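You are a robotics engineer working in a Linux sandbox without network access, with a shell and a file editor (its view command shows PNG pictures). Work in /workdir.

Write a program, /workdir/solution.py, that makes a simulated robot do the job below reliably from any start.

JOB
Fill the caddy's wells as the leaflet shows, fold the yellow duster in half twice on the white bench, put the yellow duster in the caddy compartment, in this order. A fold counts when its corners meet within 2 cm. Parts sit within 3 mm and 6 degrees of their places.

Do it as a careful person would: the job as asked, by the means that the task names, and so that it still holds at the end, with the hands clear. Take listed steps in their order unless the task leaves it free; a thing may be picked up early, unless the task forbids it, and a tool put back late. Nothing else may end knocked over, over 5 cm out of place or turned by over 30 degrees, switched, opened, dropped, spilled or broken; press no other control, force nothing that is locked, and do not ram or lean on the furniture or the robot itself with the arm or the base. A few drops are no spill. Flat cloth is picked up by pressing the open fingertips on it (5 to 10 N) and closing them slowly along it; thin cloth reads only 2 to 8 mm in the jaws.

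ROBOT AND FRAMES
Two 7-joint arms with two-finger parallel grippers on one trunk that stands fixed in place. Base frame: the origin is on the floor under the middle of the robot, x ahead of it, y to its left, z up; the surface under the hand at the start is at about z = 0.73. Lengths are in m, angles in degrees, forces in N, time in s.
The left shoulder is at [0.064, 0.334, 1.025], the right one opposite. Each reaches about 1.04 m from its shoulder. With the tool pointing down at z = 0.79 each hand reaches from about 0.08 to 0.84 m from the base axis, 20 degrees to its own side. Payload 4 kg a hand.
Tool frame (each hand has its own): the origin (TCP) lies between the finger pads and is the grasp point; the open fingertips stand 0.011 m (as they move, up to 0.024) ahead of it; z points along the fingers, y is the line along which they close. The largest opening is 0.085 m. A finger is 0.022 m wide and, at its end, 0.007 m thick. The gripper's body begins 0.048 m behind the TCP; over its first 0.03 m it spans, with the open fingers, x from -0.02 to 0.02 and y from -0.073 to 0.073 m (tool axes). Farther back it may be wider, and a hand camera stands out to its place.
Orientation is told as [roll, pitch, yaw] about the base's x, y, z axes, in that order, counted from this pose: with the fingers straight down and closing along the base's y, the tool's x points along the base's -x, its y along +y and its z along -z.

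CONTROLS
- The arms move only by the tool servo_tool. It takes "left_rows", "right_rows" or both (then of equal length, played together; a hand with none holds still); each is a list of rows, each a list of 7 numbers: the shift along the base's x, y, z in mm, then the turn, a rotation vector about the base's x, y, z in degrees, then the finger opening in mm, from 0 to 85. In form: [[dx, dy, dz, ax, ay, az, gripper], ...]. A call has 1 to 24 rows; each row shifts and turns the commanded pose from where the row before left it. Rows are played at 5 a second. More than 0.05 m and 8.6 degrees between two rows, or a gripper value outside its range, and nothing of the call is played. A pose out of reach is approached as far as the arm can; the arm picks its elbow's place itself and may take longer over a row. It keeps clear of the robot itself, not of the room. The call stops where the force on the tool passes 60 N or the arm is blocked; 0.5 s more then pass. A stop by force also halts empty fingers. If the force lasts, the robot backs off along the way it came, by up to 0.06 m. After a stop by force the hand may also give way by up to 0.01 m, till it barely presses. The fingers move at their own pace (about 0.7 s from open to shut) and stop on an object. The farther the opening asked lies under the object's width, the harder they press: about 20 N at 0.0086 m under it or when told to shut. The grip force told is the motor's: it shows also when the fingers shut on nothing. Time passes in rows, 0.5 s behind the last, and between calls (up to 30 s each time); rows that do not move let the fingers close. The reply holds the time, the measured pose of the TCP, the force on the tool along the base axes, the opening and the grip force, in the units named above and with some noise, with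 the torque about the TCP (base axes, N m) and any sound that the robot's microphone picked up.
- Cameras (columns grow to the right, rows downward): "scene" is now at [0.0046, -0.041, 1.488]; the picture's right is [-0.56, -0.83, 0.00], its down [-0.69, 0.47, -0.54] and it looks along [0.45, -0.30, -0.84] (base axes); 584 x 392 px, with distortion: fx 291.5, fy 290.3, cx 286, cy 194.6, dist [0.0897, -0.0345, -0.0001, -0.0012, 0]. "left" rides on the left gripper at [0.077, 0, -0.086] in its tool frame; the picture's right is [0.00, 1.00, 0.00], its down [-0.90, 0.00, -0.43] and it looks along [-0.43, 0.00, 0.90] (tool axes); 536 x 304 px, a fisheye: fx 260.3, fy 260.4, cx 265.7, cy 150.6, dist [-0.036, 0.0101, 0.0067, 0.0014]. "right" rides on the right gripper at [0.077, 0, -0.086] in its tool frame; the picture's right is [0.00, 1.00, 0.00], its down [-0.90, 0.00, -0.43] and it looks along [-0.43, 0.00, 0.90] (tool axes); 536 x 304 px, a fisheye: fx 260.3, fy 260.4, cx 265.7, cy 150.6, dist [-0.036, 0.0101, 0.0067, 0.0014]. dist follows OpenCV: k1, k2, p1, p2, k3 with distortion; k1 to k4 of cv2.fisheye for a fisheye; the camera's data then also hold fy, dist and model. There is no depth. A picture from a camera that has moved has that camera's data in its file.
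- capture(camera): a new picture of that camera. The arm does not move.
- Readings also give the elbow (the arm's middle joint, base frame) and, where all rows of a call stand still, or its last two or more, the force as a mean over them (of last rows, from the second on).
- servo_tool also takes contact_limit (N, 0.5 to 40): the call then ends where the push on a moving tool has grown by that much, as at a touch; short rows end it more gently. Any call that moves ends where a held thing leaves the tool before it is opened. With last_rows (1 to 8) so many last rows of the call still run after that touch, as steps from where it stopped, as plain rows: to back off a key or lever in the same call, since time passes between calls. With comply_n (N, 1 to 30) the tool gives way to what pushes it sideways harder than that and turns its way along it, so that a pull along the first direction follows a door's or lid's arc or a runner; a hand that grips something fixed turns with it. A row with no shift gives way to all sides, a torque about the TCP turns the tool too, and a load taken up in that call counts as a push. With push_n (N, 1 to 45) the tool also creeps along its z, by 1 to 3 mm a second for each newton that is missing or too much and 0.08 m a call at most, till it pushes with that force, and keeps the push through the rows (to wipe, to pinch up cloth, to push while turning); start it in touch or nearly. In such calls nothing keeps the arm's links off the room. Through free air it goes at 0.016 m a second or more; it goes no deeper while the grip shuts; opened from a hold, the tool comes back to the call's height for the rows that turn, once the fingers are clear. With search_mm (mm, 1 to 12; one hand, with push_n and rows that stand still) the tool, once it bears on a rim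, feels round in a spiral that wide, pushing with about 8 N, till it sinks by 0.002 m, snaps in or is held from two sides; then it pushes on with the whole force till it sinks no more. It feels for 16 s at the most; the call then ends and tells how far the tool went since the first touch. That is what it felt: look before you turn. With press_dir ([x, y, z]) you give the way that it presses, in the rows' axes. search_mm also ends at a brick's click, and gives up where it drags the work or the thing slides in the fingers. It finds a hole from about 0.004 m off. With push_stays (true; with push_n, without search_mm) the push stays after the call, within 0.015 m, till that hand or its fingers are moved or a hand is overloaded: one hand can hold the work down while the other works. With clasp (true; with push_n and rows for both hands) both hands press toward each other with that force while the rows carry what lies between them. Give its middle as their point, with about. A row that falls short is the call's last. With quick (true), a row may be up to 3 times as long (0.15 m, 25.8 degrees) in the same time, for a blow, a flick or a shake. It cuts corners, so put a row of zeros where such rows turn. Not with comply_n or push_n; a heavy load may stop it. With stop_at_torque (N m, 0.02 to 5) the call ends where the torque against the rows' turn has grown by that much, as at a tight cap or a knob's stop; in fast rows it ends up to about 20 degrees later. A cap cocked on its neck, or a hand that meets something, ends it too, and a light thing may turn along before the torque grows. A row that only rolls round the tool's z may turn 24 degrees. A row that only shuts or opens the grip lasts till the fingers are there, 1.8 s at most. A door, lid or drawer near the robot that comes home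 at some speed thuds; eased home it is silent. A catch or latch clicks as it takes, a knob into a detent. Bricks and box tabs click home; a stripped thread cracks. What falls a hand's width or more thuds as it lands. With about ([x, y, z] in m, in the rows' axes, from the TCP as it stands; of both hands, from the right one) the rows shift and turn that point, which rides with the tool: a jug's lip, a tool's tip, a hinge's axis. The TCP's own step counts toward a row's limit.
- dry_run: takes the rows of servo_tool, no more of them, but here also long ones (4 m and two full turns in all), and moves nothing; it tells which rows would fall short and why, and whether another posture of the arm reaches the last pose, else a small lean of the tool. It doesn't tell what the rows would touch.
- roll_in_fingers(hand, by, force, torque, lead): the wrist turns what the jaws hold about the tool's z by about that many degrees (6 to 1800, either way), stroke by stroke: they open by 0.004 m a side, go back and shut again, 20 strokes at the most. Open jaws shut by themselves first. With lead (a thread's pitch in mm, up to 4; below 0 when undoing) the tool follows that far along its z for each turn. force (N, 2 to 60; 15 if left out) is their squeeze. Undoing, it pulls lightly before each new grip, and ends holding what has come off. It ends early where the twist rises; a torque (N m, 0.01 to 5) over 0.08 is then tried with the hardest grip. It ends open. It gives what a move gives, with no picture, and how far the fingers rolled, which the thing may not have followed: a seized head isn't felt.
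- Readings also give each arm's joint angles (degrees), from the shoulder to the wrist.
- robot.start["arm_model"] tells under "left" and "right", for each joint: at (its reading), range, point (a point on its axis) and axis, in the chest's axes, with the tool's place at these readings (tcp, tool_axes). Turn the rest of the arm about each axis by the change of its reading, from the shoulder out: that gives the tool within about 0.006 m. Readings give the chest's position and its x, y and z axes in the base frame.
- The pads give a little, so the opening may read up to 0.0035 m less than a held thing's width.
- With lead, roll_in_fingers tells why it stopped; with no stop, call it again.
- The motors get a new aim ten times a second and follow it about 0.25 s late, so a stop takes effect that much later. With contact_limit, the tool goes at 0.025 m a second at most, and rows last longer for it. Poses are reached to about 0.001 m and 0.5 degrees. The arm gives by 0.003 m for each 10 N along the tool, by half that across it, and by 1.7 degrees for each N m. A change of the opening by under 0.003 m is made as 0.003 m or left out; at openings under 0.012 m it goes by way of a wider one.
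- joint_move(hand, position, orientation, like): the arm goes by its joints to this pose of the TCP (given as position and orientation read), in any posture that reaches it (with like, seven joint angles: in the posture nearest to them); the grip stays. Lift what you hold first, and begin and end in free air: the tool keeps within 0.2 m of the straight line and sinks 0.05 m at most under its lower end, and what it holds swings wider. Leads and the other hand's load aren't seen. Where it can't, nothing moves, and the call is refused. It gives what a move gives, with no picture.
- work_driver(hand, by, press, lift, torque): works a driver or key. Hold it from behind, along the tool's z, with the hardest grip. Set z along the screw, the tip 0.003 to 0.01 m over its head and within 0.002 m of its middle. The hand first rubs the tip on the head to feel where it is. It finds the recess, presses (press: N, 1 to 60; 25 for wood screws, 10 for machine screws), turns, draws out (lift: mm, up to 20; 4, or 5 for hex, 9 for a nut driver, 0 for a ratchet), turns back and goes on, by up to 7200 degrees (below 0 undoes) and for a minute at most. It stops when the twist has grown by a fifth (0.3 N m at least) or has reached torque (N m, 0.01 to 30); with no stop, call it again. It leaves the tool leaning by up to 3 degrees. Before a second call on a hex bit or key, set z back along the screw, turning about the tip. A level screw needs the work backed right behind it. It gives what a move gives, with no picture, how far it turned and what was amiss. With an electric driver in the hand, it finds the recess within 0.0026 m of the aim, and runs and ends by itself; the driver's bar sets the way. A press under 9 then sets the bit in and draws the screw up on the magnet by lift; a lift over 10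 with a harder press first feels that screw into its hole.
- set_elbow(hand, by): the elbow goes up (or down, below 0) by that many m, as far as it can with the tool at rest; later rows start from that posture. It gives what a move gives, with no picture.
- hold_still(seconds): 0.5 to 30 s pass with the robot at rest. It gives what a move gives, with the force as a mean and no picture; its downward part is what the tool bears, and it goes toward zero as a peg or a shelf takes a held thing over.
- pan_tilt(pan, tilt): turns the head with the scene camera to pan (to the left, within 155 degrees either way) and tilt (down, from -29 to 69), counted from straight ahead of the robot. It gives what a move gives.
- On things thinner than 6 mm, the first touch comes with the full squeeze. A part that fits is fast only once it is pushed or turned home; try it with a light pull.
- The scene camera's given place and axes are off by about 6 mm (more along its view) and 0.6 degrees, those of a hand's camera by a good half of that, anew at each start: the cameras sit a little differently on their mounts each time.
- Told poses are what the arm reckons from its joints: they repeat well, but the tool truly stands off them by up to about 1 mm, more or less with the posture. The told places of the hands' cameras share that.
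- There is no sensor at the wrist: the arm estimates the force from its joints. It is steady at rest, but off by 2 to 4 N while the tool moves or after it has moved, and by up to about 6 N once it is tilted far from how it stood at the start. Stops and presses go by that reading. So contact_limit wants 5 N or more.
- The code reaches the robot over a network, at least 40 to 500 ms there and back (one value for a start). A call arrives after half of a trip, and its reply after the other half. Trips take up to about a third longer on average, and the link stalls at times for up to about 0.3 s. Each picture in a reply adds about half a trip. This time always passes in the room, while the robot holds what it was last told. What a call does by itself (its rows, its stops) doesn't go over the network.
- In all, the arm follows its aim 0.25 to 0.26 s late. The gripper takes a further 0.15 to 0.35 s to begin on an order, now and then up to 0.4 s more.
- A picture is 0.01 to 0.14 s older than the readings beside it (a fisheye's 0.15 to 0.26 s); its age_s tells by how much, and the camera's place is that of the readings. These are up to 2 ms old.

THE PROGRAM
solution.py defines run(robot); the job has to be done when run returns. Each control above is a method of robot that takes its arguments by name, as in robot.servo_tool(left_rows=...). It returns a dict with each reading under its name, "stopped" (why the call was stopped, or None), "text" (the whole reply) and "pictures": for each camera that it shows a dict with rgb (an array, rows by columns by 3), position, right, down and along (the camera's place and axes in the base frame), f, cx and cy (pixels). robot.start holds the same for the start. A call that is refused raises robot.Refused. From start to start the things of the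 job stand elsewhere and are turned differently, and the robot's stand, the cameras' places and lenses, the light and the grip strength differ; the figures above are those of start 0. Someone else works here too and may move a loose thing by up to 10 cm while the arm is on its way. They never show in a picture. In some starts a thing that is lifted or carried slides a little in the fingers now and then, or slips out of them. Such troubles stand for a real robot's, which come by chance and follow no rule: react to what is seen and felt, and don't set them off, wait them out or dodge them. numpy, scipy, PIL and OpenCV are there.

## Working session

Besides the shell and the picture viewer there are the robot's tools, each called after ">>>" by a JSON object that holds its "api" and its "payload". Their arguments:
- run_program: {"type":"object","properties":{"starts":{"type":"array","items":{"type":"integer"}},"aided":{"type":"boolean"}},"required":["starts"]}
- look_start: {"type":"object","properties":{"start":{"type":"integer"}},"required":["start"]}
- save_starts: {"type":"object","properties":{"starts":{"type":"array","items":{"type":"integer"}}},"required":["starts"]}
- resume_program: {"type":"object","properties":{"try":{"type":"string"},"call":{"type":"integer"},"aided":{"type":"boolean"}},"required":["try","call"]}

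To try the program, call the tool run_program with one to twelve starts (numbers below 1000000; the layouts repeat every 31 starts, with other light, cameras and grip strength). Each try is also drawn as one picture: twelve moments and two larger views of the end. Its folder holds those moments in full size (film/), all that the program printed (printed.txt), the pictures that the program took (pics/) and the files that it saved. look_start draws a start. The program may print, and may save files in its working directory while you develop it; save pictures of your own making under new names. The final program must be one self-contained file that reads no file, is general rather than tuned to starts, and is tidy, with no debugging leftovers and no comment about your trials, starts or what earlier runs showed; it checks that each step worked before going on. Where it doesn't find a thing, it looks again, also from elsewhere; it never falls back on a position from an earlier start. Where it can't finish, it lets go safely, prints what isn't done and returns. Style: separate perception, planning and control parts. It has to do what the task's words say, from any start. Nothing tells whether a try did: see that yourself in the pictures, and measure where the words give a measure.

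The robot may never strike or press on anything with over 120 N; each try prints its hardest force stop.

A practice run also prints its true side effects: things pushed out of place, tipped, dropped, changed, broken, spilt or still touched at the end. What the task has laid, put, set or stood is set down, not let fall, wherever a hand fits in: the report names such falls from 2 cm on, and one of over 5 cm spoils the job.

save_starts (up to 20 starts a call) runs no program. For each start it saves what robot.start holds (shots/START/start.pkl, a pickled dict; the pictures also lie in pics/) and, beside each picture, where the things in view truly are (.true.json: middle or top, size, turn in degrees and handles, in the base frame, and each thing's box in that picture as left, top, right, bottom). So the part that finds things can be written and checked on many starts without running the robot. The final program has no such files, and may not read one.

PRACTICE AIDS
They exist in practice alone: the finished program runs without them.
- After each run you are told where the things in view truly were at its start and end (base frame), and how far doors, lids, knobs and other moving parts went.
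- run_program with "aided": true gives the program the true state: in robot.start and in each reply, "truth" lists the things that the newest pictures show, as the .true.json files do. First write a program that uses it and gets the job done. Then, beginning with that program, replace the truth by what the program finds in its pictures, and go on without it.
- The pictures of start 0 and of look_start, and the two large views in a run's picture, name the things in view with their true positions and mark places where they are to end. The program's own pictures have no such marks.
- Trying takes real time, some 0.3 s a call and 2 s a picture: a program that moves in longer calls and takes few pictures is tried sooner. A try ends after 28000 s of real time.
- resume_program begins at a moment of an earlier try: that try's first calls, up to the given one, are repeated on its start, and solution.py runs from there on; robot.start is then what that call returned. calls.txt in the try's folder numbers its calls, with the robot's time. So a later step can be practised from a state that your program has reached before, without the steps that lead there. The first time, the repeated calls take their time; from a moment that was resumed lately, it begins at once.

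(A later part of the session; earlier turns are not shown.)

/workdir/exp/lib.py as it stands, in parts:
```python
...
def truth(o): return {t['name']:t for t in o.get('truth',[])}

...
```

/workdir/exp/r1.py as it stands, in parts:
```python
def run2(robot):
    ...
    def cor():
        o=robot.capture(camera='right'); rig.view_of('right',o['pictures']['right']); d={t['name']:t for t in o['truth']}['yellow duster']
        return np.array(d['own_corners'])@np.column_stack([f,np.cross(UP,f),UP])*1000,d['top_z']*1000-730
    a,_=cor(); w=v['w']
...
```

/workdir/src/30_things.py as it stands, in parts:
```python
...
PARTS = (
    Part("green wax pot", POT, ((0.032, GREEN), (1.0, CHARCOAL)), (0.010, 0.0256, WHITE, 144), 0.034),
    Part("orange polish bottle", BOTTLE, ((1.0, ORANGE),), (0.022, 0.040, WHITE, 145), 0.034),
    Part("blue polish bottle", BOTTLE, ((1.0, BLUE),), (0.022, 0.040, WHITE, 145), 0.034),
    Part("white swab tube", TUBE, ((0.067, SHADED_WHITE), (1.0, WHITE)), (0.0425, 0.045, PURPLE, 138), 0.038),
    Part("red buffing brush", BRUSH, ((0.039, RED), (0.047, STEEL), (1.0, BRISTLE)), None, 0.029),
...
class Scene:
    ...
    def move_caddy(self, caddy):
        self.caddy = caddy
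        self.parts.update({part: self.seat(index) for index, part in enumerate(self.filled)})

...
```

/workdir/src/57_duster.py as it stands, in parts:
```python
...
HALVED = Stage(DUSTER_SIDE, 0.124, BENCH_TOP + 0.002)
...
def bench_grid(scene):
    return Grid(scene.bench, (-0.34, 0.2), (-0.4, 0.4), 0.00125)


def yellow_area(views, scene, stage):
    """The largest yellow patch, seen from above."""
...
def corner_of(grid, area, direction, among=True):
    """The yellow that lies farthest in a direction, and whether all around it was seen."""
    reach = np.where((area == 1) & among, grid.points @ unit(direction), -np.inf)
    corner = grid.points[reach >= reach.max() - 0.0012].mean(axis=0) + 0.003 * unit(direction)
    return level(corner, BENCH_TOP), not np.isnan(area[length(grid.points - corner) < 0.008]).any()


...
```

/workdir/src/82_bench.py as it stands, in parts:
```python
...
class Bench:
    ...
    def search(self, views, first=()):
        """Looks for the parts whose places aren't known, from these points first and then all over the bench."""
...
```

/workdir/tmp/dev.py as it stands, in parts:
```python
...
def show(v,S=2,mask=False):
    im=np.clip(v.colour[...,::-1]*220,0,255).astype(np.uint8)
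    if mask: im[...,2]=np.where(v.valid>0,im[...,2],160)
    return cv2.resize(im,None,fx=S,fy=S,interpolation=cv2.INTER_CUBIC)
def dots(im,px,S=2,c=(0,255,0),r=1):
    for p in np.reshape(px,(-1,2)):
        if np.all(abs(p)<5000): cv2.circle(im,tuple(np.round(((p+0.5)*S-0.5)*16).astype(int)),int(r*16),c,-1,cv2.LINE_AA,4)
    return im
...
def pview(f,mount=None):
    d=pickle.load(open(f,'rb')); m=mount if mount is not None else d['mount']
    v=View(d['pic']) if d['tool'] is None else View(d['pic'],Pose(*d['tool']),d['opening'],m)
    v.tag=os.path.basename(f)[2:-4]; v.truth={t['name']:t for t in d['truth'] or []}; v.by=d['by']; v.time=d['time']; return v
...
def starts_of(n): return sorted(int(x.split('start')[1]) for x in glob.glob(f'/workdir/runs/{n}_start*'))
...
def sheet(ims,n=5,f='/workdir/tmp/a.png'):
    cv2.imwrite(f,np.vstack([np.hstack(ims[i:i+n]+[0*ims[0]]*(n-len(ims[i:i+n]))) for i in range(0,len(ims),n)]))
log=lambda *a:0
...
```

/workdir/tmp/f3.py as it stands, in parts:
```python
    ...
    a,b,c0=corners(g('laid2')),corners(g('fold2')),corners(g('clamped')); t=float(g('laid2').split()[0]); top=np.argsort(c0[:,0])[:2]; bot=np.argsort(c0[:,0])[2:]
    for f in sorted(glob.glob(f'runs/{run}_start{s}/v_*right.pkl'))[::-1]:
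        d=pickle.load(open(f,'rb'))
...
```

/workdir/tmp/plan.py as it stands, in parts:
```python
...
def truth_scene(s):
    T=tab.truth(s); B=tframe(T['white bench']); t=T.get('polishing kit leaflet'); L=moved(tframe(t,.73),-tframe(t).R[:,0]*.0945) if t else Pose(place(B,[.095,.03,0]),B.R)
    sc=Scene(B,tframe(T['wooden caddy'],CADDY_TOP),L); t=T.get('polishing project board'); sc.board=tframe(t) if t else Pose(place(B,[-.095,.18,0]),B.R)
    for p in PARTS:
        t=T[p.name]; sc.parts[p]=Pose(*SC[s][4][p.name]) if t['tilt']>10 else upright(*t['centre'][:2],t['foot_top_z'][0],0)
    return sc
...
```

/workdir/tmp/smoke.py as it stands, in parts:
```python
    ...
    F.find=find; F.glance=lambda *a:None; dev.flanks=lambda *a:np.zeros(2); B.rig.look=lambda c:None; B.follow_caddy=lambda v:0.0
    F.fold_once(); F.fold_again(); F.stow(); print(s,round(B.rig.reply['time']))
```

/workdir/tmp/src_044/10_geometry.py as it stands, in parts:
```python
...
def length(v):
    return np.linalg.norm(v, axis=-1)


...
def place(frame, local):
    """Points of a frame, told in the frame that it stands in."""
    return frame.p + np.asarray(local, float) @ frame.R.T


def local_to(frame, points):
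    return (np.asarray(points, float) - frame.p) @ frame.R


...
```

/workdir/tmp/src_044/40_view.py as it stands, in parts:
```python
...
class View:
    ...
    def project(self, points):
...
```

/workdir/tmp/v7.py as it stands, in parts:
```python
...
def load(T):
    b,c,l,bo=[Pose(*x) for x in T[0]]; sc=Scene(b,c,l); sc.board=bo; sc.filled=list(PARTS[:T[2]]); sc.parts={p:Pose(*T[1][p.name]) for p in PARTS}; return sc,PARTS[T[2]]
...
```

>>> {"api": "run_program", "payload": {"starts": [603,612,617,618,619,620,621,622,623,624], "aided": true}}

```text
start 603: the program ran to its end; ended at 781 s after 520 calls; force stops 0; side effects: none; picture: runs/049_start603/film.png
truly, at the start (base frame, m): wooden caddy middle [0.464, -0.027, 0.752], turned -45.0 degrees; green wax pot middle [0.597, 0.112, 0.761], turned -34.0 degrees; orange polish bottle middle [0.683, -0.034, 0.768], turned 83.0 degrees; blue polish bottle middle [0.527, 0.183, 0.777], turned 82.0 degrees; white swab tube middle [0.579, 0.247, 0.764], turned -76.0 degrees; red buffing brush middle [0.423, 0.187, 0.766], turned -2.0 degrees; yellow duster middle [0.735, -0.222, 0.73], its own corners [[0.552, -0.226, 0.731], [0.731, -0.399, 0.731], [0.908, -0.22, 0.731], [0.729, -0.048, 0.731]], 100% lying open; white bench top [0.689, -0.057, 0.73], turned -45.0 degrees; caddy compartment top [0.445, -0.045, 0.745], turned -45.0 degrees; polishing project board middle [0.494, 0.004, 0.734], turned -45.0 degrees; light switch rocker middle [0.766, 0.271, 1.193], turned to 7.0 degrees (shut -7.0, open 7.0); polishing kit leaflet middle [0.801, 0.098, 0.863], turned -45.0 degrees; door lever middle [0.538, 0.554, 1.021], turned to -0.0 degrees (shut 0.0, open 40.0)
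truly, at the end (base frame, m): wooden caddy middle [0.464, -0.027, 0.752], turned -45.0 degrees; green wax pot middle [0.466, 0.101, 0.769], turned -45.0 degrees; orange polish bottle middle [0.503, 0.064, 0.785], turned -47.0 degrees; blue polish bottle middle [0.537, 0.03, 0.785], turned -46.0 degrees; white swab tube middle [0.568, -0.001, 0.781], turned -46.0 degrees; red buffing brush middle [0.597, -0.031, 0.783], turned -74.0 degrees; yellow duster middle [0.446, -0.056, 0.75], its own corners [[0.45, -0.144, 0.747], [0.458, -0.14, 0.747], [0.456, -0.135, 0.746], [0.45, -0.133, 0.749]], 27% lying open; white bench top [0.689, -0.057, 0.73], turned -45.0 degrees; caddy compartment top [0.446, -0.046, 0.745], turned -45.0 degrees; door lever middle [0.538, 0.554, 1.021], turned to -0.0 degrees (shut 0.0, open 40.0); polishing project board middle [0.494, 0.003, 0.734], turned -45.0 degrees; light switch rocker middle [0.766, 0.271, 1.193], turned to 7.0 degrees (shut -7.0, open 7.0)
truly, parts that move: light switch rocker turns from -7 (shut) to 7 (open) degrees: 7 at the start, 7 to 7 on the way, 7 at the end; door lever turns from 0 (shut) to 40 (open) degrees: -0 at the start, -0 to -0 on the way, -0 at the end; door turns from 0 (shut) to 100 (open) degrees: 0 at the start, 0 to 0 on the way, 0 at the end
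red buffing brush: it can't be set down as it lies in the fingers
Done.

start 612: the program ran to its end; ended at 801 s after 465 calls; force stops 0; side effects: none; picture: runs/049_start612/film.png
truly, at the start (base frame, m): wooden caddy middle [0.429, 0.079, 0.752], turned -45.0 degrees; green wax pot middle [0.49, 0.247, 0.761], turned -91.0 degrees; orange polish bottle middle [0.614, 0.113, 0.777], turned -127.0 degrees; blue polish bottle middle [0.66, 0.062, 0.769], turned 164.0 degrees; white swab tube middle [0.559, 0.352, 0.764], turned -96.0 degrees; red buffing brush middle [0.384, 0.262, 0.766], turned -133.0 degrees; yellow duster middle [0.687, -0.095, 0.73], its own corners [[0.504, -0.093, 0.731], [0.678, -0.273, 0.731], [0.861, -0.099, 0.731], [0.688, 0.08, 0.731]], 100% lying open; white bench top [0.653, 0.049, 0.73], turned -45.0 degrees; caddy compartment top [0.41, 0.061, 0.745], turned -45.0 degrees; polishing project board middle [0.459, 0.11, 0.734], turned -45.0 degrees; polishing kit leaflet middle [0.766, 0.204, 0.863], turned -45.0 degrees; door lever middle [0.503, 0.66, 1.021], turned to -0.0 degrees (shut 0.0, open 40.0)
truly, at the end (base frame, m): wooden caddy middle [0.429, 0.079, 0.752], turned -45.0 degrees; green wax pot middle [0.43, 0.207, 0.769], turned -47.0 degrees; orange polish bottle middle [0.467, 0.17, 0.785], turned -43.0 degrees; blue polish bottle middle [0.501, 0.136, 0.785], turned -43.0 degrees; white swab tube middle [0.531, 0.106, 0.781], turned -43.0 degrees; red buffing brush middle [0.562, 0.076, 0.783], turned -143.0 degrees; yellow duster middle [0.413, 0.054, 0.752], its own corners [[0.438, -0.024, 0.749], [0.421, -0.033, 0.746], [0.422, -0.03, 0.746], [0.43, -0.014, 0.749]],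 28% lying open; white bench top [0.653, 0.049, 0.73], turned -45.0 degrees; caddy compartment top [0.41, 0.061, 0.745], turned -45.0 degrees; door lever middle [0.503, 0.66, 1.021], turned to -0.0 degrees (shut 0.0, open 40.0); polishing project board middle [0.459, 0.11, 0.734], turned -45.0 degrees; light switch rocker middle [0.731, 0.377, 1.193], turned to 7.0 degrees (shut -7.0, open 7.0)
truly, parts that move: door lever turns from 0 (shut) to 40 (open) degrees: -0 at the start, -0 to -0 on the way, -0 at the end; light switch rocker turns from -7 (shut) to 7 (open) degrees: 7 at the start, 7 to 7 on the way, 7 at the end
Done.

start 617: the program ran to its end; ended at 741 s after 498 calls; force stops 0; side effects: none; picture: runs/049_start617/film.png
truly, at the start (base frame, m): wooden caddy middle [0.418, 0.131, 0.752], turned -135.0 degrees; green wax pot middle [0.509, 0.294, 0.761], turned 111.0 degrees; orange polish bottle middle [0.558, 0.24, 0.777], turned -136.0 degrees; blue polish bottle middle [0.447, 0.354, 0.777], turned -46.0 degrees; white swab tube middle [0.526, 0.382, 0.764], turned 10.0 degrees; red buffing brush middle [0.638, 0.127, 0.766], turned -71.0 degrees; yellow duster middle [0.687, -0.025, 0.73], its own corners [[0.504, -0.023, 0.731], [0.678, -0.202, 0.731], [0.861, -0.029, 0.731], [0.688, 0.151, 0.731]], 100% lying open; white bench top [0.653, 0.12, 0.73], turned -45.0 degrees; caddy compartment top [0.399, 0.15, 0.745], turned -135.0 degrees; light switch rocker middle [0.731, 0.448, 1.193], turned to 7.0 degrees (shut -7.0, open 7.0); door lever middle [0.503, 0.731, 1.021], turned to -0.0 degrees (shut 0.0, open 40.0); polishing project board middle [0.428, 0.184, 0.734], turned -46.0 degrees; polishing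 kit leaflet middle [0.766, 0.275, 0.863], turned -45.0 degrees
truly, at the end (base frame, m): wooden caddy middle [0.418, 0.131, 0.752], turned -135.0 degrees; green wax pot middle [0.546, 0.129, 0.769], turned -134.0 degrees; orange polish bottle middle [0.509, 0.093, 0.785], turned -132.0 degrees; blue polish bottle middle [0.476, 0.059, 0.785], turned -134.0 degrees; white swab tube middle [0.444, 0.028, 0.781], turned -132.0 degrees; red buffing brush middle [0.414, -0.002, 0.783], turned -71.0 degrees; yellow duster middle [0.389, 0.147, 0.75], its own corners [[0.303, 0.14, 0.747], [0.304, 0.138, 0.747], [0.308, 0.141, 0.746], [0.313, 0.139, 0.748]], 27% lying open; white bench top [0.653, 0.12, 0.73], turned -45.0 degrees; caddy compartment top [0.399, 0.15, 0.745], turned -135.0 degrees; door middle [0.298, 0.935, 0.999], turned to 0.0 degrees (shut 0.0, open 100.0); door lever middle [0.503, 0.731, 1.021], turned to -0.0 degrees (shut 0.0, open 40.0)
truly, parts that move: light switch rocker turns from -7 (shut) to 7 (open) degrees: 7 at the start, 7 to 7 on the way, 7 at the end; door lever turns from 0 (shut) to 40 (open) degrees: -0 at the start, -0 to -0 on the way, -0 at the end; door turns from 0 (shut) to 100 (open) degrees: 0 at the start, 0 to 0 on the way, 0 at the end
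green wax pot: the left hand did not get there: stopped in row 7 (left hand): the held thing left the tool; the commanded pose is now the measured one
blue polish bottle: the left hand did not get there: stopped in row 5 (left hand): the held thing left the tool; the commanded pose is now the measured one
Done.

start 618: the program ran to its end; ended at 756 s after 443 calls; force stops 0; side effects: none; picture: runs/049_start618/film.png
truly, at the start (base frame, m): wooden caddy middle [0.426, 0.068, 0.752], turned -44.0 degrees; green wax pot middle [0.523, 0.212, 0.761], turned 27.0 degrees; orange polish bottle middle [0.625, 0.118, 0.777], turned -44.0 degrees; blue polish bottle middle [0.472, 0.3, 0.777], turned 149.0 degrees; white swab tube middle [0.391, 0.268, 0.764], turned 51.0 degrees; red buffing brush middle [0.666, 0.072, 0.766], turned -152.0 degrees; yellow duster middle [0.734, -0.149, 0.73], its own corners [[0.552, -0.129, 0.731], [0.707, -0.325, 0.731], [0.906, -0.171, 0.731], [0.752, 0.025, 0.731]], 100% lying open; white bench top [0.653, 0.049, 0.73], turned -45.0 degrees; caddy compartment top [0.408, 0.05, 0.745], turned -44.0 degrees; light switch rocker middle [0.731, 0.377, 1.193], turned to 7.0 degrees (shut -7.0, open 7.0); polishing kit leaflet middle [0.76, 0.202, 0.863], turned -44.0 degrees; door lever middle [0.503, 0.66, 1.021], turned to -0.0 degrees (shut 0.0, open 40.0); polishing project board middle [0.456, 0.099, 0.734], turned -44.0 degrees
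truly, at the end (base frame, m): wooden caddy middle [0.426, 0.068, 0.752], turned -44.0 degrees; green wax pot middle [0.425, 0.197, 0.769], turned -42.0 degrees; orange polish bottle middle [0.463, 0.16, 0.785], turned -46.0 degrees; blue polish bottle middle [0.497, 0.126, 0.785], turned -43.0 degrees; white swab tube middle [0.529, 0.096, 0.781], turned -46.0 degrees; red buffing brush middle [0.559, 0.066, 0.783], turned -153.0 degrees; yellow duster middle [0.407, 0.038, 0.751], its own corners [[0.417, -0.048, 0.748], [0.416, -0.047, 0.747], [0.417, -0.043, 0.746], [0.415, -0.037, 0.749]], 27% lying open; white bench top [0.653, 0.049, 0.73], turned -45.0 degrees; caddy compartment top [0.408, 0.049, 0.745], turned -44.0 degrees; door lever middle [0.503, 0.66, 1.021], turned to -0.0 degrees (shut 0.0, open 40.0); light switch rocker middle [0.731, 0.377, 1.193], turned to 7.0 degrees (shut -7.0, open 7.0); polishing project board middle [0.456, 0.099, 0.734], turned -44.0 degrees
truly, parts that move: light switch rocker turns from -7 (shut) to 7 (open) degrees: 7 at the start, 7 to 7 on the way, 7 at the end; door lever turns from 0 (shut) to 40 (open) degrees: -0 at the start, -0 to -0 on the way, -0 at the end
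Done.

start 619: the program ran to its end; ended at 793 s after 459 calls; force stops 0; side effects: none; picture: runs/049_start619/film.png
truly, at the start (base frame, m): wooden caddy middle [0.359, -0.147, 0.752], turned -90.0 degrees; green wax pot middle [0.559, -0.029, 0.761], turned 153.0 degrees; orange polish bottle middle [0.537, -0.347, 0.769], turned 178.0 degrees; blue polish bottle middle [0.436, 0.006, 0.768], turned -89.0 degrees; white swab tube middle [0.554, -0.157, 0.773], turned -97.0 degrees; red buffing brush middle [0.495, 0.019, 0.766], turned 168.0 degrees; yellow duster middle [0.419, -0.453, 0.73], its own corners [[0.291, -0.323, 0.731], [0.287, -0.572, 0.731], [0.539, -0.579, 0.731], [0.543, -0.329, 0.73]], 100% lying open; white bench top [0.497, -0.327, 0.73], turned -90.0 degrees; caddy compartment top [0.333, -0.147, 0.745], turned -90.0 degrees; light switch rocker middle [0.784, -0.15, 1.193], turned to 7.0 degrees (shut -7.0, open 7.0); door lever middle [0.822, 0.212, 1.021], turned to -0.0 degrees (shut 0.0, open 40.0); polishing project board middle [0.402, -0.147, 0.734], turned -90.0 degrees; polishing kit leaflet middle [0.686, -0.297, 0.863], turned -90.0 degrees; primer can middle [0.717, -0.627, 0.809], turned -105.0 degrees
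truly, at the end (base frame, m): wooden caddy middle [0.359, -0.147, 0.752], turned -90.0 degrees; green wax pot middle [0.451, -0.057, 0.769], turned -91.0 degrees; orange polish bottle middle [0.452, -0.108, 0.785], turned -92.0 degrees; blue polish bottle middle [0.451, -0.157, 0.785], turned -91.0 degrees; white swab tube middle [0.451, -0.201, 0.781], turned -91.0 degrees; red buffing brush middle [0.451, -0.243, 0.783], turned 167.0 degrees; yellow duster middle [0.329, -0.154, 0.751], its own corners [[0.271, -0.219, 0.747], [0.276, -0.22, 0.747], [0.278, -0.215, 0.746], [0.279, -0.213, 0.748]], 26% lying open; white bench top [0.497, -0.327, 0.73], turned -90.0 degrees; caddy compartment top [0.333, -0.147, 0.745], turned -90.0 degrees
truly, parts that move: light switch rocker turns from -7 (shut) to 7 (open) degrees: 7 at the start, 7 to 7 on the way, 7 at the end; door lever turns from 0 (shut) to 40 (open) degrees: -0 at the start, -0 to -0 on the way, -0 at the end
Done.

start 620: the program ran to its end; ended at 734 s after 464 calls; force stops 0; side effects: none; picture: runs/049_start620/film.png
truly, at the start (base frame, m): wooden caddy middle [0.359, -0.197, 0.752], turned -90.0 degrees; green wax pot middle [0.449, -0.031, 0.752], turned -7.0 degrees; orange polish bottle middle [0.666, -0.066, 0.768], turned 56.0 degrees; blue polish bottle middle [0.438, -0.352, 0.768], turned -85.0 degrees; white swab tube middle [0.556, -0.043, 0.764], turned -9.0 degrees; red buffing brush middle [0.605, -0.049, 0.766], turned -137.0 degrees; yellow duster middle [0.426, -0.558, 0.73], its own corners [[0.309, -0.417, 0.731], [0.285, -0.665, 0.731], [0.535, -0.692, 0.731], [0.559, -0.444, 0.731]], 100% lying open; white bench top [0.497, -0.377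, 0.73], turned -90.0 degrees; caddy compartment top [0.333, -0.197, 0.745], turned -90.0 degrees; light switch rocker middle [0.784, -0.2, 1.193], turned to 7.0 degrees (shut -7.0, open 7.0); polishing project board middle [0.402, -0.197, 0.734], turned -90.0 degrees; primer can middle [0.717, -0.677, 0.809], turned -105.0 degrees; polishing kit leaflet middle [0.686, -0.347, 0.863], turned -90.0 degrees; door lever middle [0.822, 0.162, 1.021], turned to -0.0 degrees (shut 0.0, open 40.0)
truly, at the end (base frame, m): wooden caddy middle [0.359, -0.197, 0.752], turned -90.0 degrees; green wax pot middle [0.45, -0.107, 0.769], turned -86.0 degrees; orange polish bottle middle [0.45, -0.159, 0.785], turned -91.0 degrees; blue polish bottle middle [0.451, -0.207, 0.785], turned -94.0 degrees; white swab tube middle [0.451, -0.251, 0.781], turned -92.0 degrees; red buffing brush middle [0.451, -0.293, 0.783], turned -127.0 degrees; yellow duster middle [0.328, -0.205, 0.75], its own corners [[0.271, -0.27, 0.748], [0.273, -0.269, 0.747], [0.276, -0.264, 0.746], [0.278, -0.264, 0.749]], 26% lying open; white bench top [0.497, -0.377, 0.73], turned -90.0 degrees; caddy compartment top [0.333, -0.197, 0.745], turned -90.0 degrees
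truly, parts that move: light switch rocker turns from -7 (shut) to 7 (open) degrees: 7 at the start, 7 to 7 on the way, 7 at the end; door lever turns from 0 (shut) to 40 (open) degrees: -0 at the start, -0 to -0 on the way, -0 at the end
Done.

start 621: the program ran to its end; ended at 812 s after 501 calls; force stops 0; side effects: none; picture: runs/049_start621/film.png
truly, at the start (base frame, m): wooden caddy middle [0.352, -0.287, 0.752], turned 88.0 degrees; green wax pot middle [0.541, -0.376, 0.752], turned 41.0 degrees; orange polish bottle middle [0.411, -0.096, 0.777], turned -179.0 degrees; blue polish bottle middle [0.642, -0.033, 0.768], turned 83.0 degrees; white swab tube middle [0.521, -0.048, 0.764], turned -32.0 degrees; red buffing brush middle [0.354, -0.093, 0.775], turned -44.0 degrees; yellow duster middle [0.419, -0.503, 0.73], its own corners [[0.291, -0.373, 0.731], [0.287, -0.622, 0.731], [0.539, -0.629, 0.731], [0.543, -0.379, 0.73]], 100% lying open; white bench top [0.497, -0.377, 0.73], turned -90.0 degrees; caddy compartment top [0.378, -0.288, 0.745], turned 88.0 degrees; light switch rocker middle [0.784, -0.2, 1.193], turned to 7.0 degrees (shut -7.0, open 7.0); door lever middle [0.822, 0.162, 1.021], turned to -0.0 degrees (shut 0.0, open 40.0); primer can middle [0.717, -0.677, 0.809], turned -105.0 degrees; polishing kit leaflet middle [0.686, -0.347, 0.863], turned -90.0 degrees; polishing project board middle [0.385, -0.198, 0.734], turned -88.0 degrees
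truly, at the end (base frame, m): wooden caddy middle [0.352, -0.287, 0.752], turned 88.0 degrees; green wax pot middle [0.257, -0.375, 0.769], turned 94.0 degrees; orange polish bottle middle [0.259, -0.322, 0.785], turned 91.0 degrees; blue polish bottle middle [0.26, -0.274, 0.785], turned 89.0 degrees; white swab tube middle [0.261, -0.23, 0.781], turned 88.0 degrees; red buffing brush middle [0.263, -0.188, 0.783], turned -34.0 degrees; yellow duster middle [0.383, -0.299, 0.751], its own corners [[0.327, -0.362, 0.747], [0.329, -0.364, 0.746], [0.332, -0.36, 0.746], [0.331, -0.355, 0.748]], 27% lying open; white bench top [0.497, -0.377, 0.73], turned -90.0 degrees; caddy compartment top [0.378, -0.288, 0.745], turned 88.0 degrees
truly, parts that move: light switch rocker turns from -7 (shut) to 7 (open) degrees: 7 at the start, 7 to 7 on the way, 7 at the end; door lever turns from 0 (shut) to 40 (open) degrees: -0 at the start, -0 to -0 on the way, -0 at the end
Done.

start 622: the program ran to its end; ended at 759 s after 465 calls; force stops 0; side effects: none; picture: runs/049_start622/film.png
truly, at the start (base frame, m): wooden caddy middle [0.429, 0.079, 0.752], turned -45.0 degrees; green wax pot middle [0.595, 0.13, 0.761], turned 44.0 degrees; orange polish bottle middle [0.691, 0.091, 0.769], turned 111.0 degrees; blue polish bottle middle [0.387, 0.252, 0.768], turned -53.0 degrees; white swab tube middle [0.528, 0.381, 0.764], turned 61.0 degrees; red buffing brush middle [0.641, 0.055, 0.766], turned 117.0 degrees; yellow duster middle [0.687, -0.095, 0.73], its own corners [[0.504, -0.093, 0.731], [0.678, -0.273, 0.731], [0.861, -0.099, 0.731], [0.688, 0.08, 0.73]], 100% lying open; white bench top [0.653, 0.049, 0.73], turned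 -45.0 degrees; caddy compartment top [0.41, 0.061, 0.745], turned -45.0 degrees; polishing project board middle [0.459, 0.11, 0.734], turned -45.0 degrees
truly, at the end (base frame, m): wooden caddy middle [0.429, 0.079, 0.752], turned -45.0 degrees; green wax pot middle [0.43, 0.208, 0.769], turned -44.0 degrees; orange polish bottle middle [0.467, 0.171, 0.785], turned -43.0 degrees; blue polish bottle middle [0.501, 0.137, 0.785], turned -42.0 degrees; white swab tube middle [0.532, 0.105, 0.781], turned -44.0 degrees; red buffing brush middle [0.562, 0.076, 0.783], turned 127.0 degrees; yellow duster middle [0.412, 0.05, 0.751], its own corners [[0.413, -0.037, 0.747], [0.418, -0.032, 0.746], [0.419, -0.027, 0.746], [0.414, -0.027, 0.749]], 26% lying open; white bench top [0.653, 0.049, 0.73], turned -45.0 degrees; caddy compartment top [0.41, 0.061, 0.745], turned -45.0 degrees; door lever middle [0.503, 0.66, 1.021], turned to -0.0 degrees (shut 0.0, open 40.0); polishing project board middle [0.459, 0.11, 0.734], turned -45.0 degrees; light switch rocker middle [0.731, 0.377, 1.193], turned to 7.0 degrees (shut -7.0, open 7.0)
truly, parts that move: door lever turns from 0 (shut) to 40 (open) degrees: -0 at the start, -0 to -0 on the way, -0 at the end; light switch rocker turns from -7 (shut) to 7 (open) degrees: 7 at the start, 7 to 7 on the way, 7 at the end
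Done.

start 623: the program ran to its end; ended at 853 s after 479 calls; force stops 0; side effects: none; picture: runs/049_start623/film.png
truly, at the start (base frame, m): wooden caddy middle [0.499, 0.15, 0.752], turned -45.0 degrees; green wax pot middle [0.642, 0.446, 0.752], turned -157.0 degrees; orange polish bottle middle [0.726, 0.141, 0.768], turned 148.0 degrees; blue polish bottle middle [0.539, 0.412, 0.768], turned 24.0 degrees; white swab tube middle [0.697, 0.222, 0.773], turned -72.0 degrees; red buffing brush middle [0.6, 0.298, 0.775], turned -128.0 degrees; yellow duster middle [0.758, -0.025, 0.73], its own corners [[0.575, -0.023, 0.731], [0.749, -0.202, 0.731], [0.932, -0.029, 0.731], [0.758, 0.151, 0.731]], 100% lying open; white bench top [0.724, 0.12, 0.73], turned -45.0 degrees; caddy compartment top [0.481, 0.132, 0.745], turned -45.0 degrees; polishing project board middle [0.53, 0.18, 0.734], turned -45.0 degrees; polishing kit leaflet middle [0.836, 0.275, 0.863], turned -45.0 degrees; door lever middle [0.573, 0.731, 1.021], turned to -0.0 degrees (shut 0.0, open 40.0)
truly, at the end (base frame, m): wooden caddy middle [0.499, 0.15, 0.752], turned -45.0 degrees; green wax pot middle [0.5, 0.279, 0.769], turned -45.0 degrees; orange polish bottle middle [0.537, 0.243, 0.785], turned -46.0 degrees; blue polish bottle middle [0.571, 0.207, 0.785], turned -44.0 degrees; white swab tube middle [0.603, 0.177, 0.781], turned -43.0 degrees; red buffing brush middle [0.633, 0.147, 0.783], turned -138.0 degrees; yellow duster middle [0.479, 0.122, 0.752], its own corners [[0.487, 0.035, 0.748], [0.486, 0.039, 0.747], [0.484, 0.043, 0.746], [0.487, 0.046, 0.749]], 25% lying open; white bench top [0.724, 0.12, 0.73], turned -45.0 degrees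; caddy compartment top [0.481, 0.132, 0.745], turned -45.0 degrees; door middle [0.369, 0.935, 0.999], turned to 0.0 degrees (shut 0.0, open 100.0); door lever middle [0.573, 0.731, 1.021], turned to -0.0 degrees (shut 0.0, open 40.0)
truly, parts that move: door lever turns from 0 (shut) to 40 (open) degrees: -0 at the start, -0 to -0 on the way, -0 at the end; door turns from 0 (shut) to 100 (open) degrees: 0 at the start, 0 to 0 on the way, 0 at the end
Done.

start 624: the program ran to its end; ended at 747 s after 498 calls; force stops 0; side effects: none; picture: runs/049_start624/film.png
truly, at the start (base frame, m): wooden caddy middle [0.402, 0.099, 0.752], turned -47.0 degrees; green wax pot middle [0.474, 0.287, 0.761], turned 168.0 degrees; orange polish bottle middle [0.576, 0.362, 0.768], turned 54.0 degrees; blue polish bottle middle [0.533, -0.033, 0.768], turned -109.0 degrees; white swab tube middle [0.602, 0.152, 0.773], turned 136.0 degrees; red buffing brush middle [0.519, 0.195, 0.775], turned -70.0 degrees; yellow duster middle [0.732, -0.155, 0.73], its own corners [[0.554, -0.114, 0.731], [0.685, -0.326, 0.731], [0.901, -0.195, 0.731], [0.769, 0.017, 0.731]], 100% lying open; white bench top [0.653, 0.049, 0.73], turned -45.0 degrees; caddy compartment top [0.383, 0.081, 0.745], turned -47.0 degrees; light switch rocker middle [0.731, 0.377, 1.193], turned to 7.0 degrees (shut -7.0, open 7.0); polishing project board middle [0.434, 0.128, 0.734], turned -47.0 degrees; door lever middle [0.503, 0.66, 1.021], turned to -0.0 degrees (shut 0.0, open 40.0); polishing kit leaflet middle [0.766, 0.204, 0.863], turned -45.0 degrees
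truly, at the end (base frame, m): wooden caddy middle [0.402, 0.099, 0.752], turned -47.0 degrees; green wax pot middle [0.408, 0.228, 0.769], turned -48.0 degrees; orange polish bottle middle [0.444, 0.19, 0.785], turned -49.0 degrees; blue polish bottle middle [0.476, 0.155, 0.785], turned -49.0 degrees; white swab tube middle [0.506, 0.123, 0.781], turned -49.0 degrees; red buffing brush middle [0.535, 0.091, 0.783], turned -140.0 degrees; yellow duster middle [0.386, 0.073, 0.751], its own corners [[0.388, -0.014, 0.748], [0.387, -0.012, 0.747], [0.385, -0.007, 0.746], [0.39, -0.003, 0.749]], 25% lying open; white bench top [0.653, 0.049, 0.73], turned -45.0 degrees; caddy compartment top [0.383, 0.081, 0.745], turned -47.0 degrees; door lever middle [0.503, 0.66, 1.021], turned to -0.0 degrees (shut 0.0, open 40.0); polishing project board middle [0.434, 0.128, 0.734], turned -47.0 degrees; light switch rocker middle [0.731, 0.377, 1.193], turned to 7.0 degrees (shut -7.0, open 7.0)
truly, parts that move: light switch rocker turns from -7 (shut) to 7 (open) degrees: 7 at the start, 7 to 7 on the way, 7 at the end; door lever turns from 0 (shut) to 40 (open) degrees: -0 at the start, -0 to -0 on the way, -0 at the end
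Done.
```

```bash
cd /workdir; python3 tmp/f3.py 049 | cut -c1-200; grep -E "CORNER|REL arch" runs/049_*/log.txt | cut -c6-170; grep -E "REFUSED|UNWIND|SHORT" runs/049_*/log.txt | cut -c6-260; grep -h LABEL runs/049_start621/log.txt | head -8
```

```text
049 603 ask 0 dip 66 side 0 low 4.8 d 0.722 grip 14.0 w 2.1 h [15 17] shift [2 1] over [-2.  -1.5] bot -7.5  9 top 16 
049 612 ask 12 dip 70 side 11 low 7.4 d 0.726 grip 18.5 w 2.1 h [32 28] shift [15  8] over [ 6.5 20.5] bot -24.0  25 top 20 
049 617 ask 22 dip 77 side 21 low 5.1 d 0.738 grip 13.5 w 2.1 h [27 21] shift [6 5] over [1.  3.5] bot -11.5  9 top 19 
049 618 ask 12 dip 70 side 11 low 7.2 d 0.732 grip 18.0 w 2.0 h [24 27] shift [8 8] over [1. 4.] bot -11.0  10 top 17 
049 619 ask 22 dip 45 side 19 low 5.6 d 0.658 grip 15.5 w 2.0 h [21 16] shift [2 3] over [1. 2.] bot -0.5  9 top 17 
049 620 ask 12 dip 46 side 9 low 6.2 d 0.654 grip 14.5 w 2.0 h [20 14] shift [2 2] over [2. 3.] bot -1.0  10 top 17 
049 621 ask 12 dip 46 side 10 low 5.9 d 0.655 grip 12.5 w 1.9 h [14 14] shift [3 3] over [-1.   1.5] bot -0.5  8 top 16 
049 622 ask 12 dip 70 side 10 low 5.3 d 0.737 grip 11.0 w 1.9 h [21 18] shift [3 4] over [ 2. -2.] bot -11.0  8 top 16 
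049 623 ask 22 dip 93 side 22 low 6.5 d 0.732 grip 15.0 w 2.0 h [30 26] shift [11 10] over [5.  2.5] bot -11.5  10 top 18 
049 624 ask 12 dip 74 side 11 low 5.2 d 0.724 grip 14.0 w 2.0 h [21 18] shift [3 5] over [4. 5.] bot -9.5  11 top 17 
049_start603/log.txt: 670.9 CORNER (-146 -136) (-146 -136) [0. 0. 0.]
049_start603/log.txt: 670.9 REL arch (-269 -142 112) (-149 -136 2) (-149 -135 1) (-316 -105 103) max 198 top 112 
049_start612/log.txt: 676.6 CORNER (-149 -142) (-149 -142) [0. 0. 0.]
049_start612/log.txt: 676.6 REL arch (-284 -137 121) (-153 -156 2) (-151 -151 1) (-283 -128 118) max 180 top 121 
049_start617/log.txt: 607.9 CORNER (-143 -136) (-143 -136) [0. 0. 0.]
049_start617/log.txt: 607.9 REL arch (-277 -143 113) (-147 -138 2) (-150 -137 1) (-277 -131 117) max 174 top 117 
049_start618/log.txt: 631.2 CORNER (-149 -159) (-149 -159) [0. 0. 0.]
049_start618/log.txt: 631.2 REL arch (-282 -162 114) (-152 -159 2) (-153 -157 1) (-286 -151 115) max 175 top 115 
049_start619/log.txt: 656.7 CORNER (-69 -212) (-69 -212) [0. 0. 0.]
049_start619/log.txt: 656.7 REL arch (-181 -223 109) (-69 -214 2) (-72 -213 1) (-184 -210 112) max 159 top 112 
049_start620/log.txt: 610.1 CORNER (-69 -182) (-69 -182) [0. 0. 0.]
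049_start620/log.txt: 610.1 REL arch (-179 -189 111) (-70 -182 2) (-73 -180 1) (-190 -179 115) max 165 top 115 
049_start621/log.txt: 698.8 CORNER (-70 -192) (-70 -192) [0. 0. 0.]
049_start621/log.txt: 698.8 REL arch (-171 -195 107) (-67 -192 2) (-68 -190 1) (-201 -192 112) max 173 top 112 
049_start622/log.txt: 637.8 CORNER (-141 -138) (-141 -138) [0. 0. 0.]
049_start622/log.txt: 637.8 REL arch (-271 -148 114) (-146 -140 2) (-147 -135 1) (-309 -122 106) max 194 top 114 
049_start623/log.txt: 726.1 CORNER (-145 -136) (-145 -136) [0. 0. 0.]
049_start623/log.txt: 726.1 REL arch (-286 -145 109) (-148 -139 2) (-150 -137 1) (-291 -132 112) max 180 top 112 
049_start624/log.txt: 635.0 CORNER (-143 -165) (-143 -165) [0. 0. 0.]
049_start624/log.txt: 635.0 REL arch (-275 -172 114) (-147 -167 2) (-150 -165 1) (-281 -159 115) max 175 top 115 
 109.8 LABEL green wax pot 18 (23, 0, [0.352, -0.287], 88.0)
 171.6 LABEL green wax pot 2 (6, 0, [0.352, -0.287], 88.0)
 207.3 LABEL orange polish bottle 122 (123, 0, [0.352, -0.287], 88.0)
 238.2 LABEL orange polish bottle 38 (33, 0, [0.352, -0.287], 88.0)
 267.9 LABEL orange polish bottle -4 (-5, 0, [0.352, -0.287], 88.0)
 289.9 LABEL orange polish bottle -4 (-1, 0, [0.352, -0.287], 88.0)
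 311.9 LABEL orange polish bottle 0 (3, 0, [0.352, -0.287], 88.0)
 349.8 LABEL blue polish bottle -46 (-45, 0, [0.352, -0.287], 88.0)
```

```bash
cd /workdir; cat > tmp/x1.py <<'E'
from plan import *
import re
ims=[]
for s in (603,612,617,619,620,623):
    d=f'runs/049_start{s}'
    for f in sorted(glob.glob(d+'/v_*right.pkl'))[::-1]:
        D=pickle.load(open(f,'rb'))
        if D['by'][1]=='fold_again': break
    v=pview(f); c=np.array(v.truth['yellow duster']['own_corners']); im=show(v,1,True); dots(im,v.project(c),1,(0,0,255),2); cv2.putText(im,str(s),(5,15),0,.5,(0,0,255)); ims.append(im)
sheet(ims,2)
E
python3 tmp/x1.py
```

```text
(no output)
```

View /workdir/tmp/a.png

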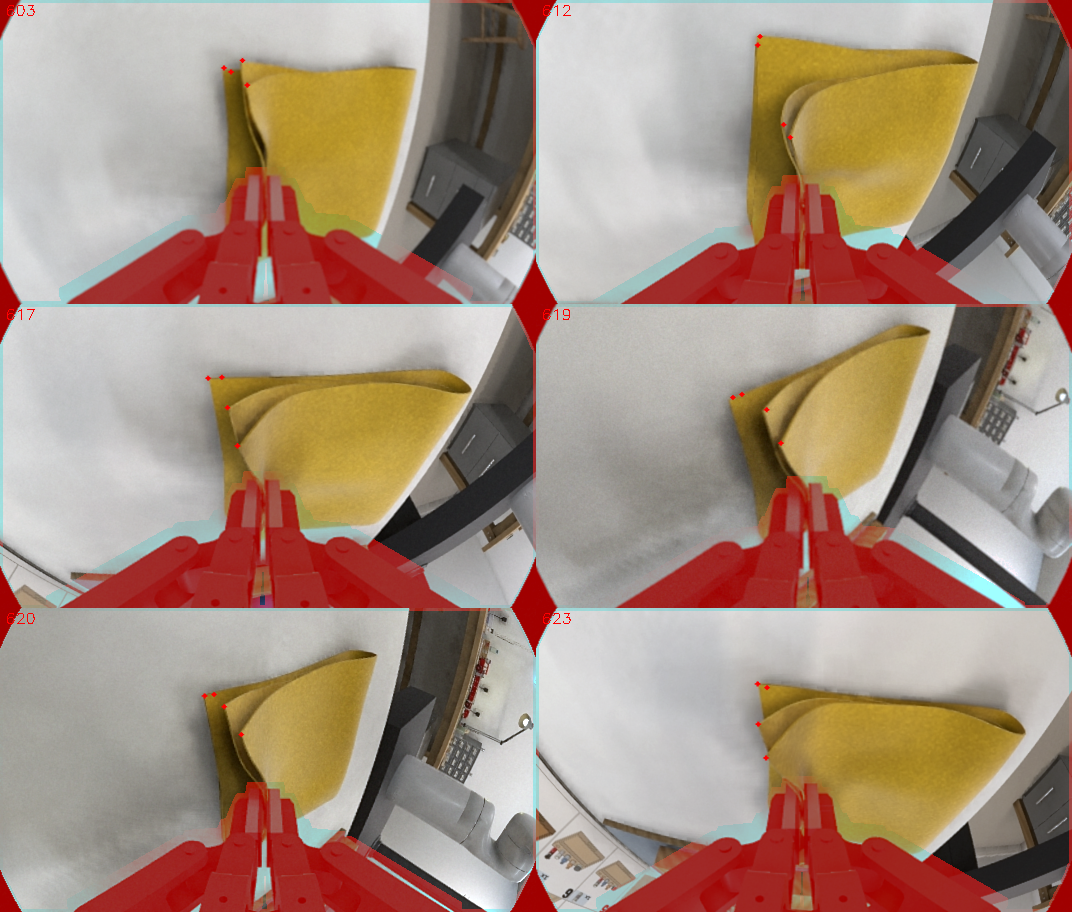

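```bash
cd /workdir; cat src/40_view.py | sed -n 1,140p; cat > tmp/x2.py <<'E'
from plan import *
import re
run=sys.argv[1]
for s in starts_of(run):
    d=f'runs/{run}_start{s}'
    for f in sorted(glob.glob(d+'/v_*right.pkl'))[::-1]:
        D=pickle.load(open(f,'rb'))
        if D['by'][1]=='fold_again': break
    v=pview(f); sc=truth_scene(s%31); sc.filled=list(PARTS); sc.move_caddy(sc.caddy)
    l=next(l for l in open(d+'/log.txt') if 'CORNER' in l); g=place(sc.bench,[*map(lambda x:int(x)/1000,re.search(r'\((-?\d+) (-?\d+)\)',l).groups()),0])
    grid,area=bench_grid(sc),yellow_area([v],sc,HALVED); near=length(grid.points-g)<0.05
    c,sh=corner_of(grid,area,sc.bench.R@[1,-1,0],near); print(s,(near&(area==1)).sum(),sh,local_to(sc.bench,c)*1000,local_to(sc.bench,g)*1000,np.isnan(area[near]).mean())
E
python3 tmp/x2.py 049
```

```text
# --------------------------------------------------------------------------------------
# Perception: pictures and edges
# --------------------------------------------------------------------------------------

GAMMA = 2.2


class View:
    """A white-balanced picture with its camera. Pixels that show the hand are not valid."""

    def __init__(self, picture, tool=None, opening=0.0, mount=(0.0,) * 6):
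        u, _, v = np.linalg.svd(np.array([picture["right"], picture["down"], picture["along"]], float).T)
        self.told = Pose(np.array(picture["position"], float), u @ v)
        self.focal = np.array([picture["f"], picture.get("fy", picture["f"])])
        self.centre = np.array([picture["cx"], picture["cy"]])
        self.distortion = np.array(picture.get("dist", (0.0,) * 5), float)
        self.fisheye = picture.get("model") == "fisheye"
        self.tool, self.opening = tool, opening
        self.camera = self.mounted(mount).camera
        rgb = np.asarray(picture["rgb"], np.float32)
        self.valid = self._valid_pixels(rgb)
        colour = rgb / self._white(rgb)
        self.colour = np.where(rgb > 250, colour.max(axis=2, keepdims=True), colour)
        slopes = length(cv2.Sobel(self.colour, -1, 1, 0) / 8)
        self.grain = np.median(slopes[(self.valid > 0) & (rgb.max(axis=2) < 250) & (self.colour.max(axis=2) > 0.45)])

    def _valid_pixels(self, rgb):
        valid = (cv2.blur(rgb.max(axis=2), (3, 3)) > 6).astype(np.uint8)
        if self.tool is not None:
            for link in hand_links(self.opening)[:-2]:
                faces = [polygon(face, 12)[0] for face in link] + [link.reshape(-1, 3)]
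                cv2.fillConvexPoly(valid, self._hull(place(self.tool, np.concatenate(faces))), 0)
        return cv2.erode(valid, np.ones((7, 7), np.uint8), borderValue=0).astype(np.float32)

    def _hull(self, points):
        return cv2.convexHull(np.round(np.clip(self.project(points), -2000, 2000)).astype(np.int32))

    def _white(self, rgb):
        """The colour of the brightest surfaces, with its tint taken from where they aren't overexposed."""
        def brightest(pixels):
            darkest = pixels.min(axis=1)
            low, high = np.percentile(darkest, [96, 99.5])
            return np.median(pixels[(darkest >= low) & (darkest <= high)], axis=0)

        pixels = cv2.blur(rgb, (5, 5))[self.valid > 0][::5]
        white = brightest(pixels[pixels.max(axis=1) < 240])
        return white * np.max(brightest(pixels) / white)

    def mounted(self, mount):
        """The same picture, with the camera shifted and turned on its mount by these six values."""
        view = copy.copy(self)
        view.camera = compose(self.told, Pose(np.array(mount[:3]), turn(mount[3:])))
        return view

    def without(self, bodies):
        """The same picture, not valid where these clouds of points show."""
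        covered = np.zeros(self.valid.shape, np.uint8)
        for points in bodies:
            cv2.fillConvexPoly(covered, self._hull(points), 1)
        return self.masked(covered)

    def masked(self, covered):
        """The same picture, not valid at and next to these pixels."""
        view = copy.copy(self)
        view.valid = self.valid * (cv2.dilate(covered, np.ones((5, 5), np.uint8)) == 0)
        return view

    def project(self, points):
        x, y, z = np.moveaxis(local_to(self.camera, points), -1, 0)
        if self.fisheye:
            radius = np.hypot(x, y) + 1e-12
            angle = np.arctan2(radius, z)
            gain = angle * np.polyval([*self.distortion[3::-1], 1.0], angle ** 2) / radius
            return np.stack([x * gain, y * gain], axis=-1) * self.focal + self.centre
        depth = np.maximum(z, 0.4 * np.hypot(x, y) + 1e-6)
        x, y = x / depth, y / depth
        k1, k2, p1, p2, k3 = self.distortion
        square = x * x + y * y
        gain = np.polyval([k3, k2, k1, 1.0], np.minimum(square, 1.8))
        bent = [x * gain + 2 * p1 * x * y + p2 * (square + 2 * x * x),
                y * gain + 2 * p2 * x * y + p1 * (square + 2 * y * y)]
        return np.stack(bent, axis=-1) * self.focal + self.centre

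    def at(self, image, pixels):
        """An image of this view, read between its pixels."""
        rows = pixels.astype(np.float32).reshape(len(pixels), -1, 2)
        values = cv2.remap(image, rows, None, cv2.INTER_LINEAR)
        return values.reshape(pixels.shape[:-1] + image.shape[2:])

    def sample(self, image, points):
        """An image of this view at points of the room, and whether the view shows them."""
        pixels = self.project(points)
        return self.at(image, pixels), self.at(self.valid, pixels) > 0.99


Outline = namedtuple("Outline", "view points tangents change")
Fit = namedtuple("Fit", "values hits shown")


def placed_outline(view, frame, curve, change=None):
    """A curve of a thing, with the inside on its left as seen; `change` is the colour step outward."""
    return Outline(view, place(frame, curve[0]), curve[1] @ frame.R.T, change)


def find_edges(outline, reach):
    """For each point of an outline: the edge nearby, the way across it and how clear it is."""
    view = outline.view
    pixels = view.project(outline.points)
    forward = unit(view.project(outline.points + 1e-4 * outline.tangents) - pixels)
    outward = np.column_stack([-forward[:, 1], forward[:, 0]])
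    offsets = np.arange(-reach - 1.5, reach + 1.51, 0.5)
    spots = (pixels[:, None, None] + offsets[:, None, None] * outward[:, None, None]
             + np.array([-1.0, 0.0, 1.0])[:, None] * forward[:, None, None])
    light = (view.at(view.colour, spots) ** GAMMA).mean(axis=2)
    profile = light / (GAMMA * (light.mean(axis=1, keepdims=True) + 0.01) ** (1 - 1 / GAMMA))
    slope = ndimage.gaussian_filter1d(profile, 1.2, axis=1, order=1, mode="nearest") * 2
    slope = length(slope) if outline.change is None else slope @ unit(outline.change)
    slope = slope[:, 2:-2] * (view.at(view.valid, spots[:, 2:-2, 1]) > 0.99)
    offsets = offsets[2:-2]
    before, here, after = slope[:, :-2], slope[:, 1:-1], slope[:, 2:]
    peaks = (here > before) & (here >= after) & (before != 0) & (after != 0)
    best = np.argmax(peaks * here * np.exp(-0.5 * (offsets[1:-1] / reach) ** 2), axis=1)
    before, here, after, peak = (a[np.arange(len(best)), best] for a in (before, here, after, peaks))
    offset = offsets[1:-1][best] + 0.25 * (after - before) / np.maximum(2 * here - before - after, 1e-6) * peak
    clarity = np.clip((here * peak - 0.004 - 1.6 * view.grain) / 0.04, 0, 1)
    return pixels + offset[:, None] * outward, outward, clarity, view.at(view.valid, pixels) > 0.99


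def fit_outlines(model, guess, spread, reaches=(6, 3, 2, 2)):
    """The values, about `spread` from the guess, for which the model's outlines lie on edges.

    With them, for each outline, how many of its points found an edge and how many were in view.
    """
    guess, spread = np.array(guess, float), np.array(spread, float)
    values = guess.copy()
    for reach in reaches:
        outlines = model(values)
        edges, outward, clarity, shown = joined(find_edges(line, reach) for line in outlines if len(line.points))

        def misses(trial):
603 0 False [-68.5037  -2.7463   0.    ] [-146. -136.    0.] nan
612 0 False [-68.5037  -2.7463   0.    ] [-149. -142.    0.] nan
617 0 False [-68.5037  -2.7463   0.    ] [-143. -136.    0.] nan
618 0 False [-68.5037  -2.7463   0.    ] [-149. -159.    0.] nan
619 0 False [-68.5037  -2.7463   0.    ] [ -69. -212.    0.] nan
620 0 False [-68.5037  -2.7463   0.    ] [ -69. -182.    0.] nan
621 0 False [-68.5037  -2.7463   0.    ] [ -70. -192.    0.] nan
622 0 False [-68.5037  -2.7463   0.    ] [-141. -138.    0.] nan
623 0 True [-68.5037  -2.7463   0.    ] [-145. -136.    0.] nan
624 0 False [-68.5037  -2.7463   0.    ] [-143. -165.    0.] nan/workdir/tmp/x2.py:12: RuntimeWarning: Mean of empty slice.
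  c,sh=corner_of(grid,area,sc.bench.R@[1,-1,0],near); print(s,(near&(area==1)).sum(),sh,local_to(sc.bench,c)*1000,local_to(sc.bench,g)*1000,np.isnan(area[near]).mean())
numpy/_core/_methods.py:144: RuntimeWarning: invalid value encountered in scalar divide
  ret = ret.dtype.type(ret / rcount)
```

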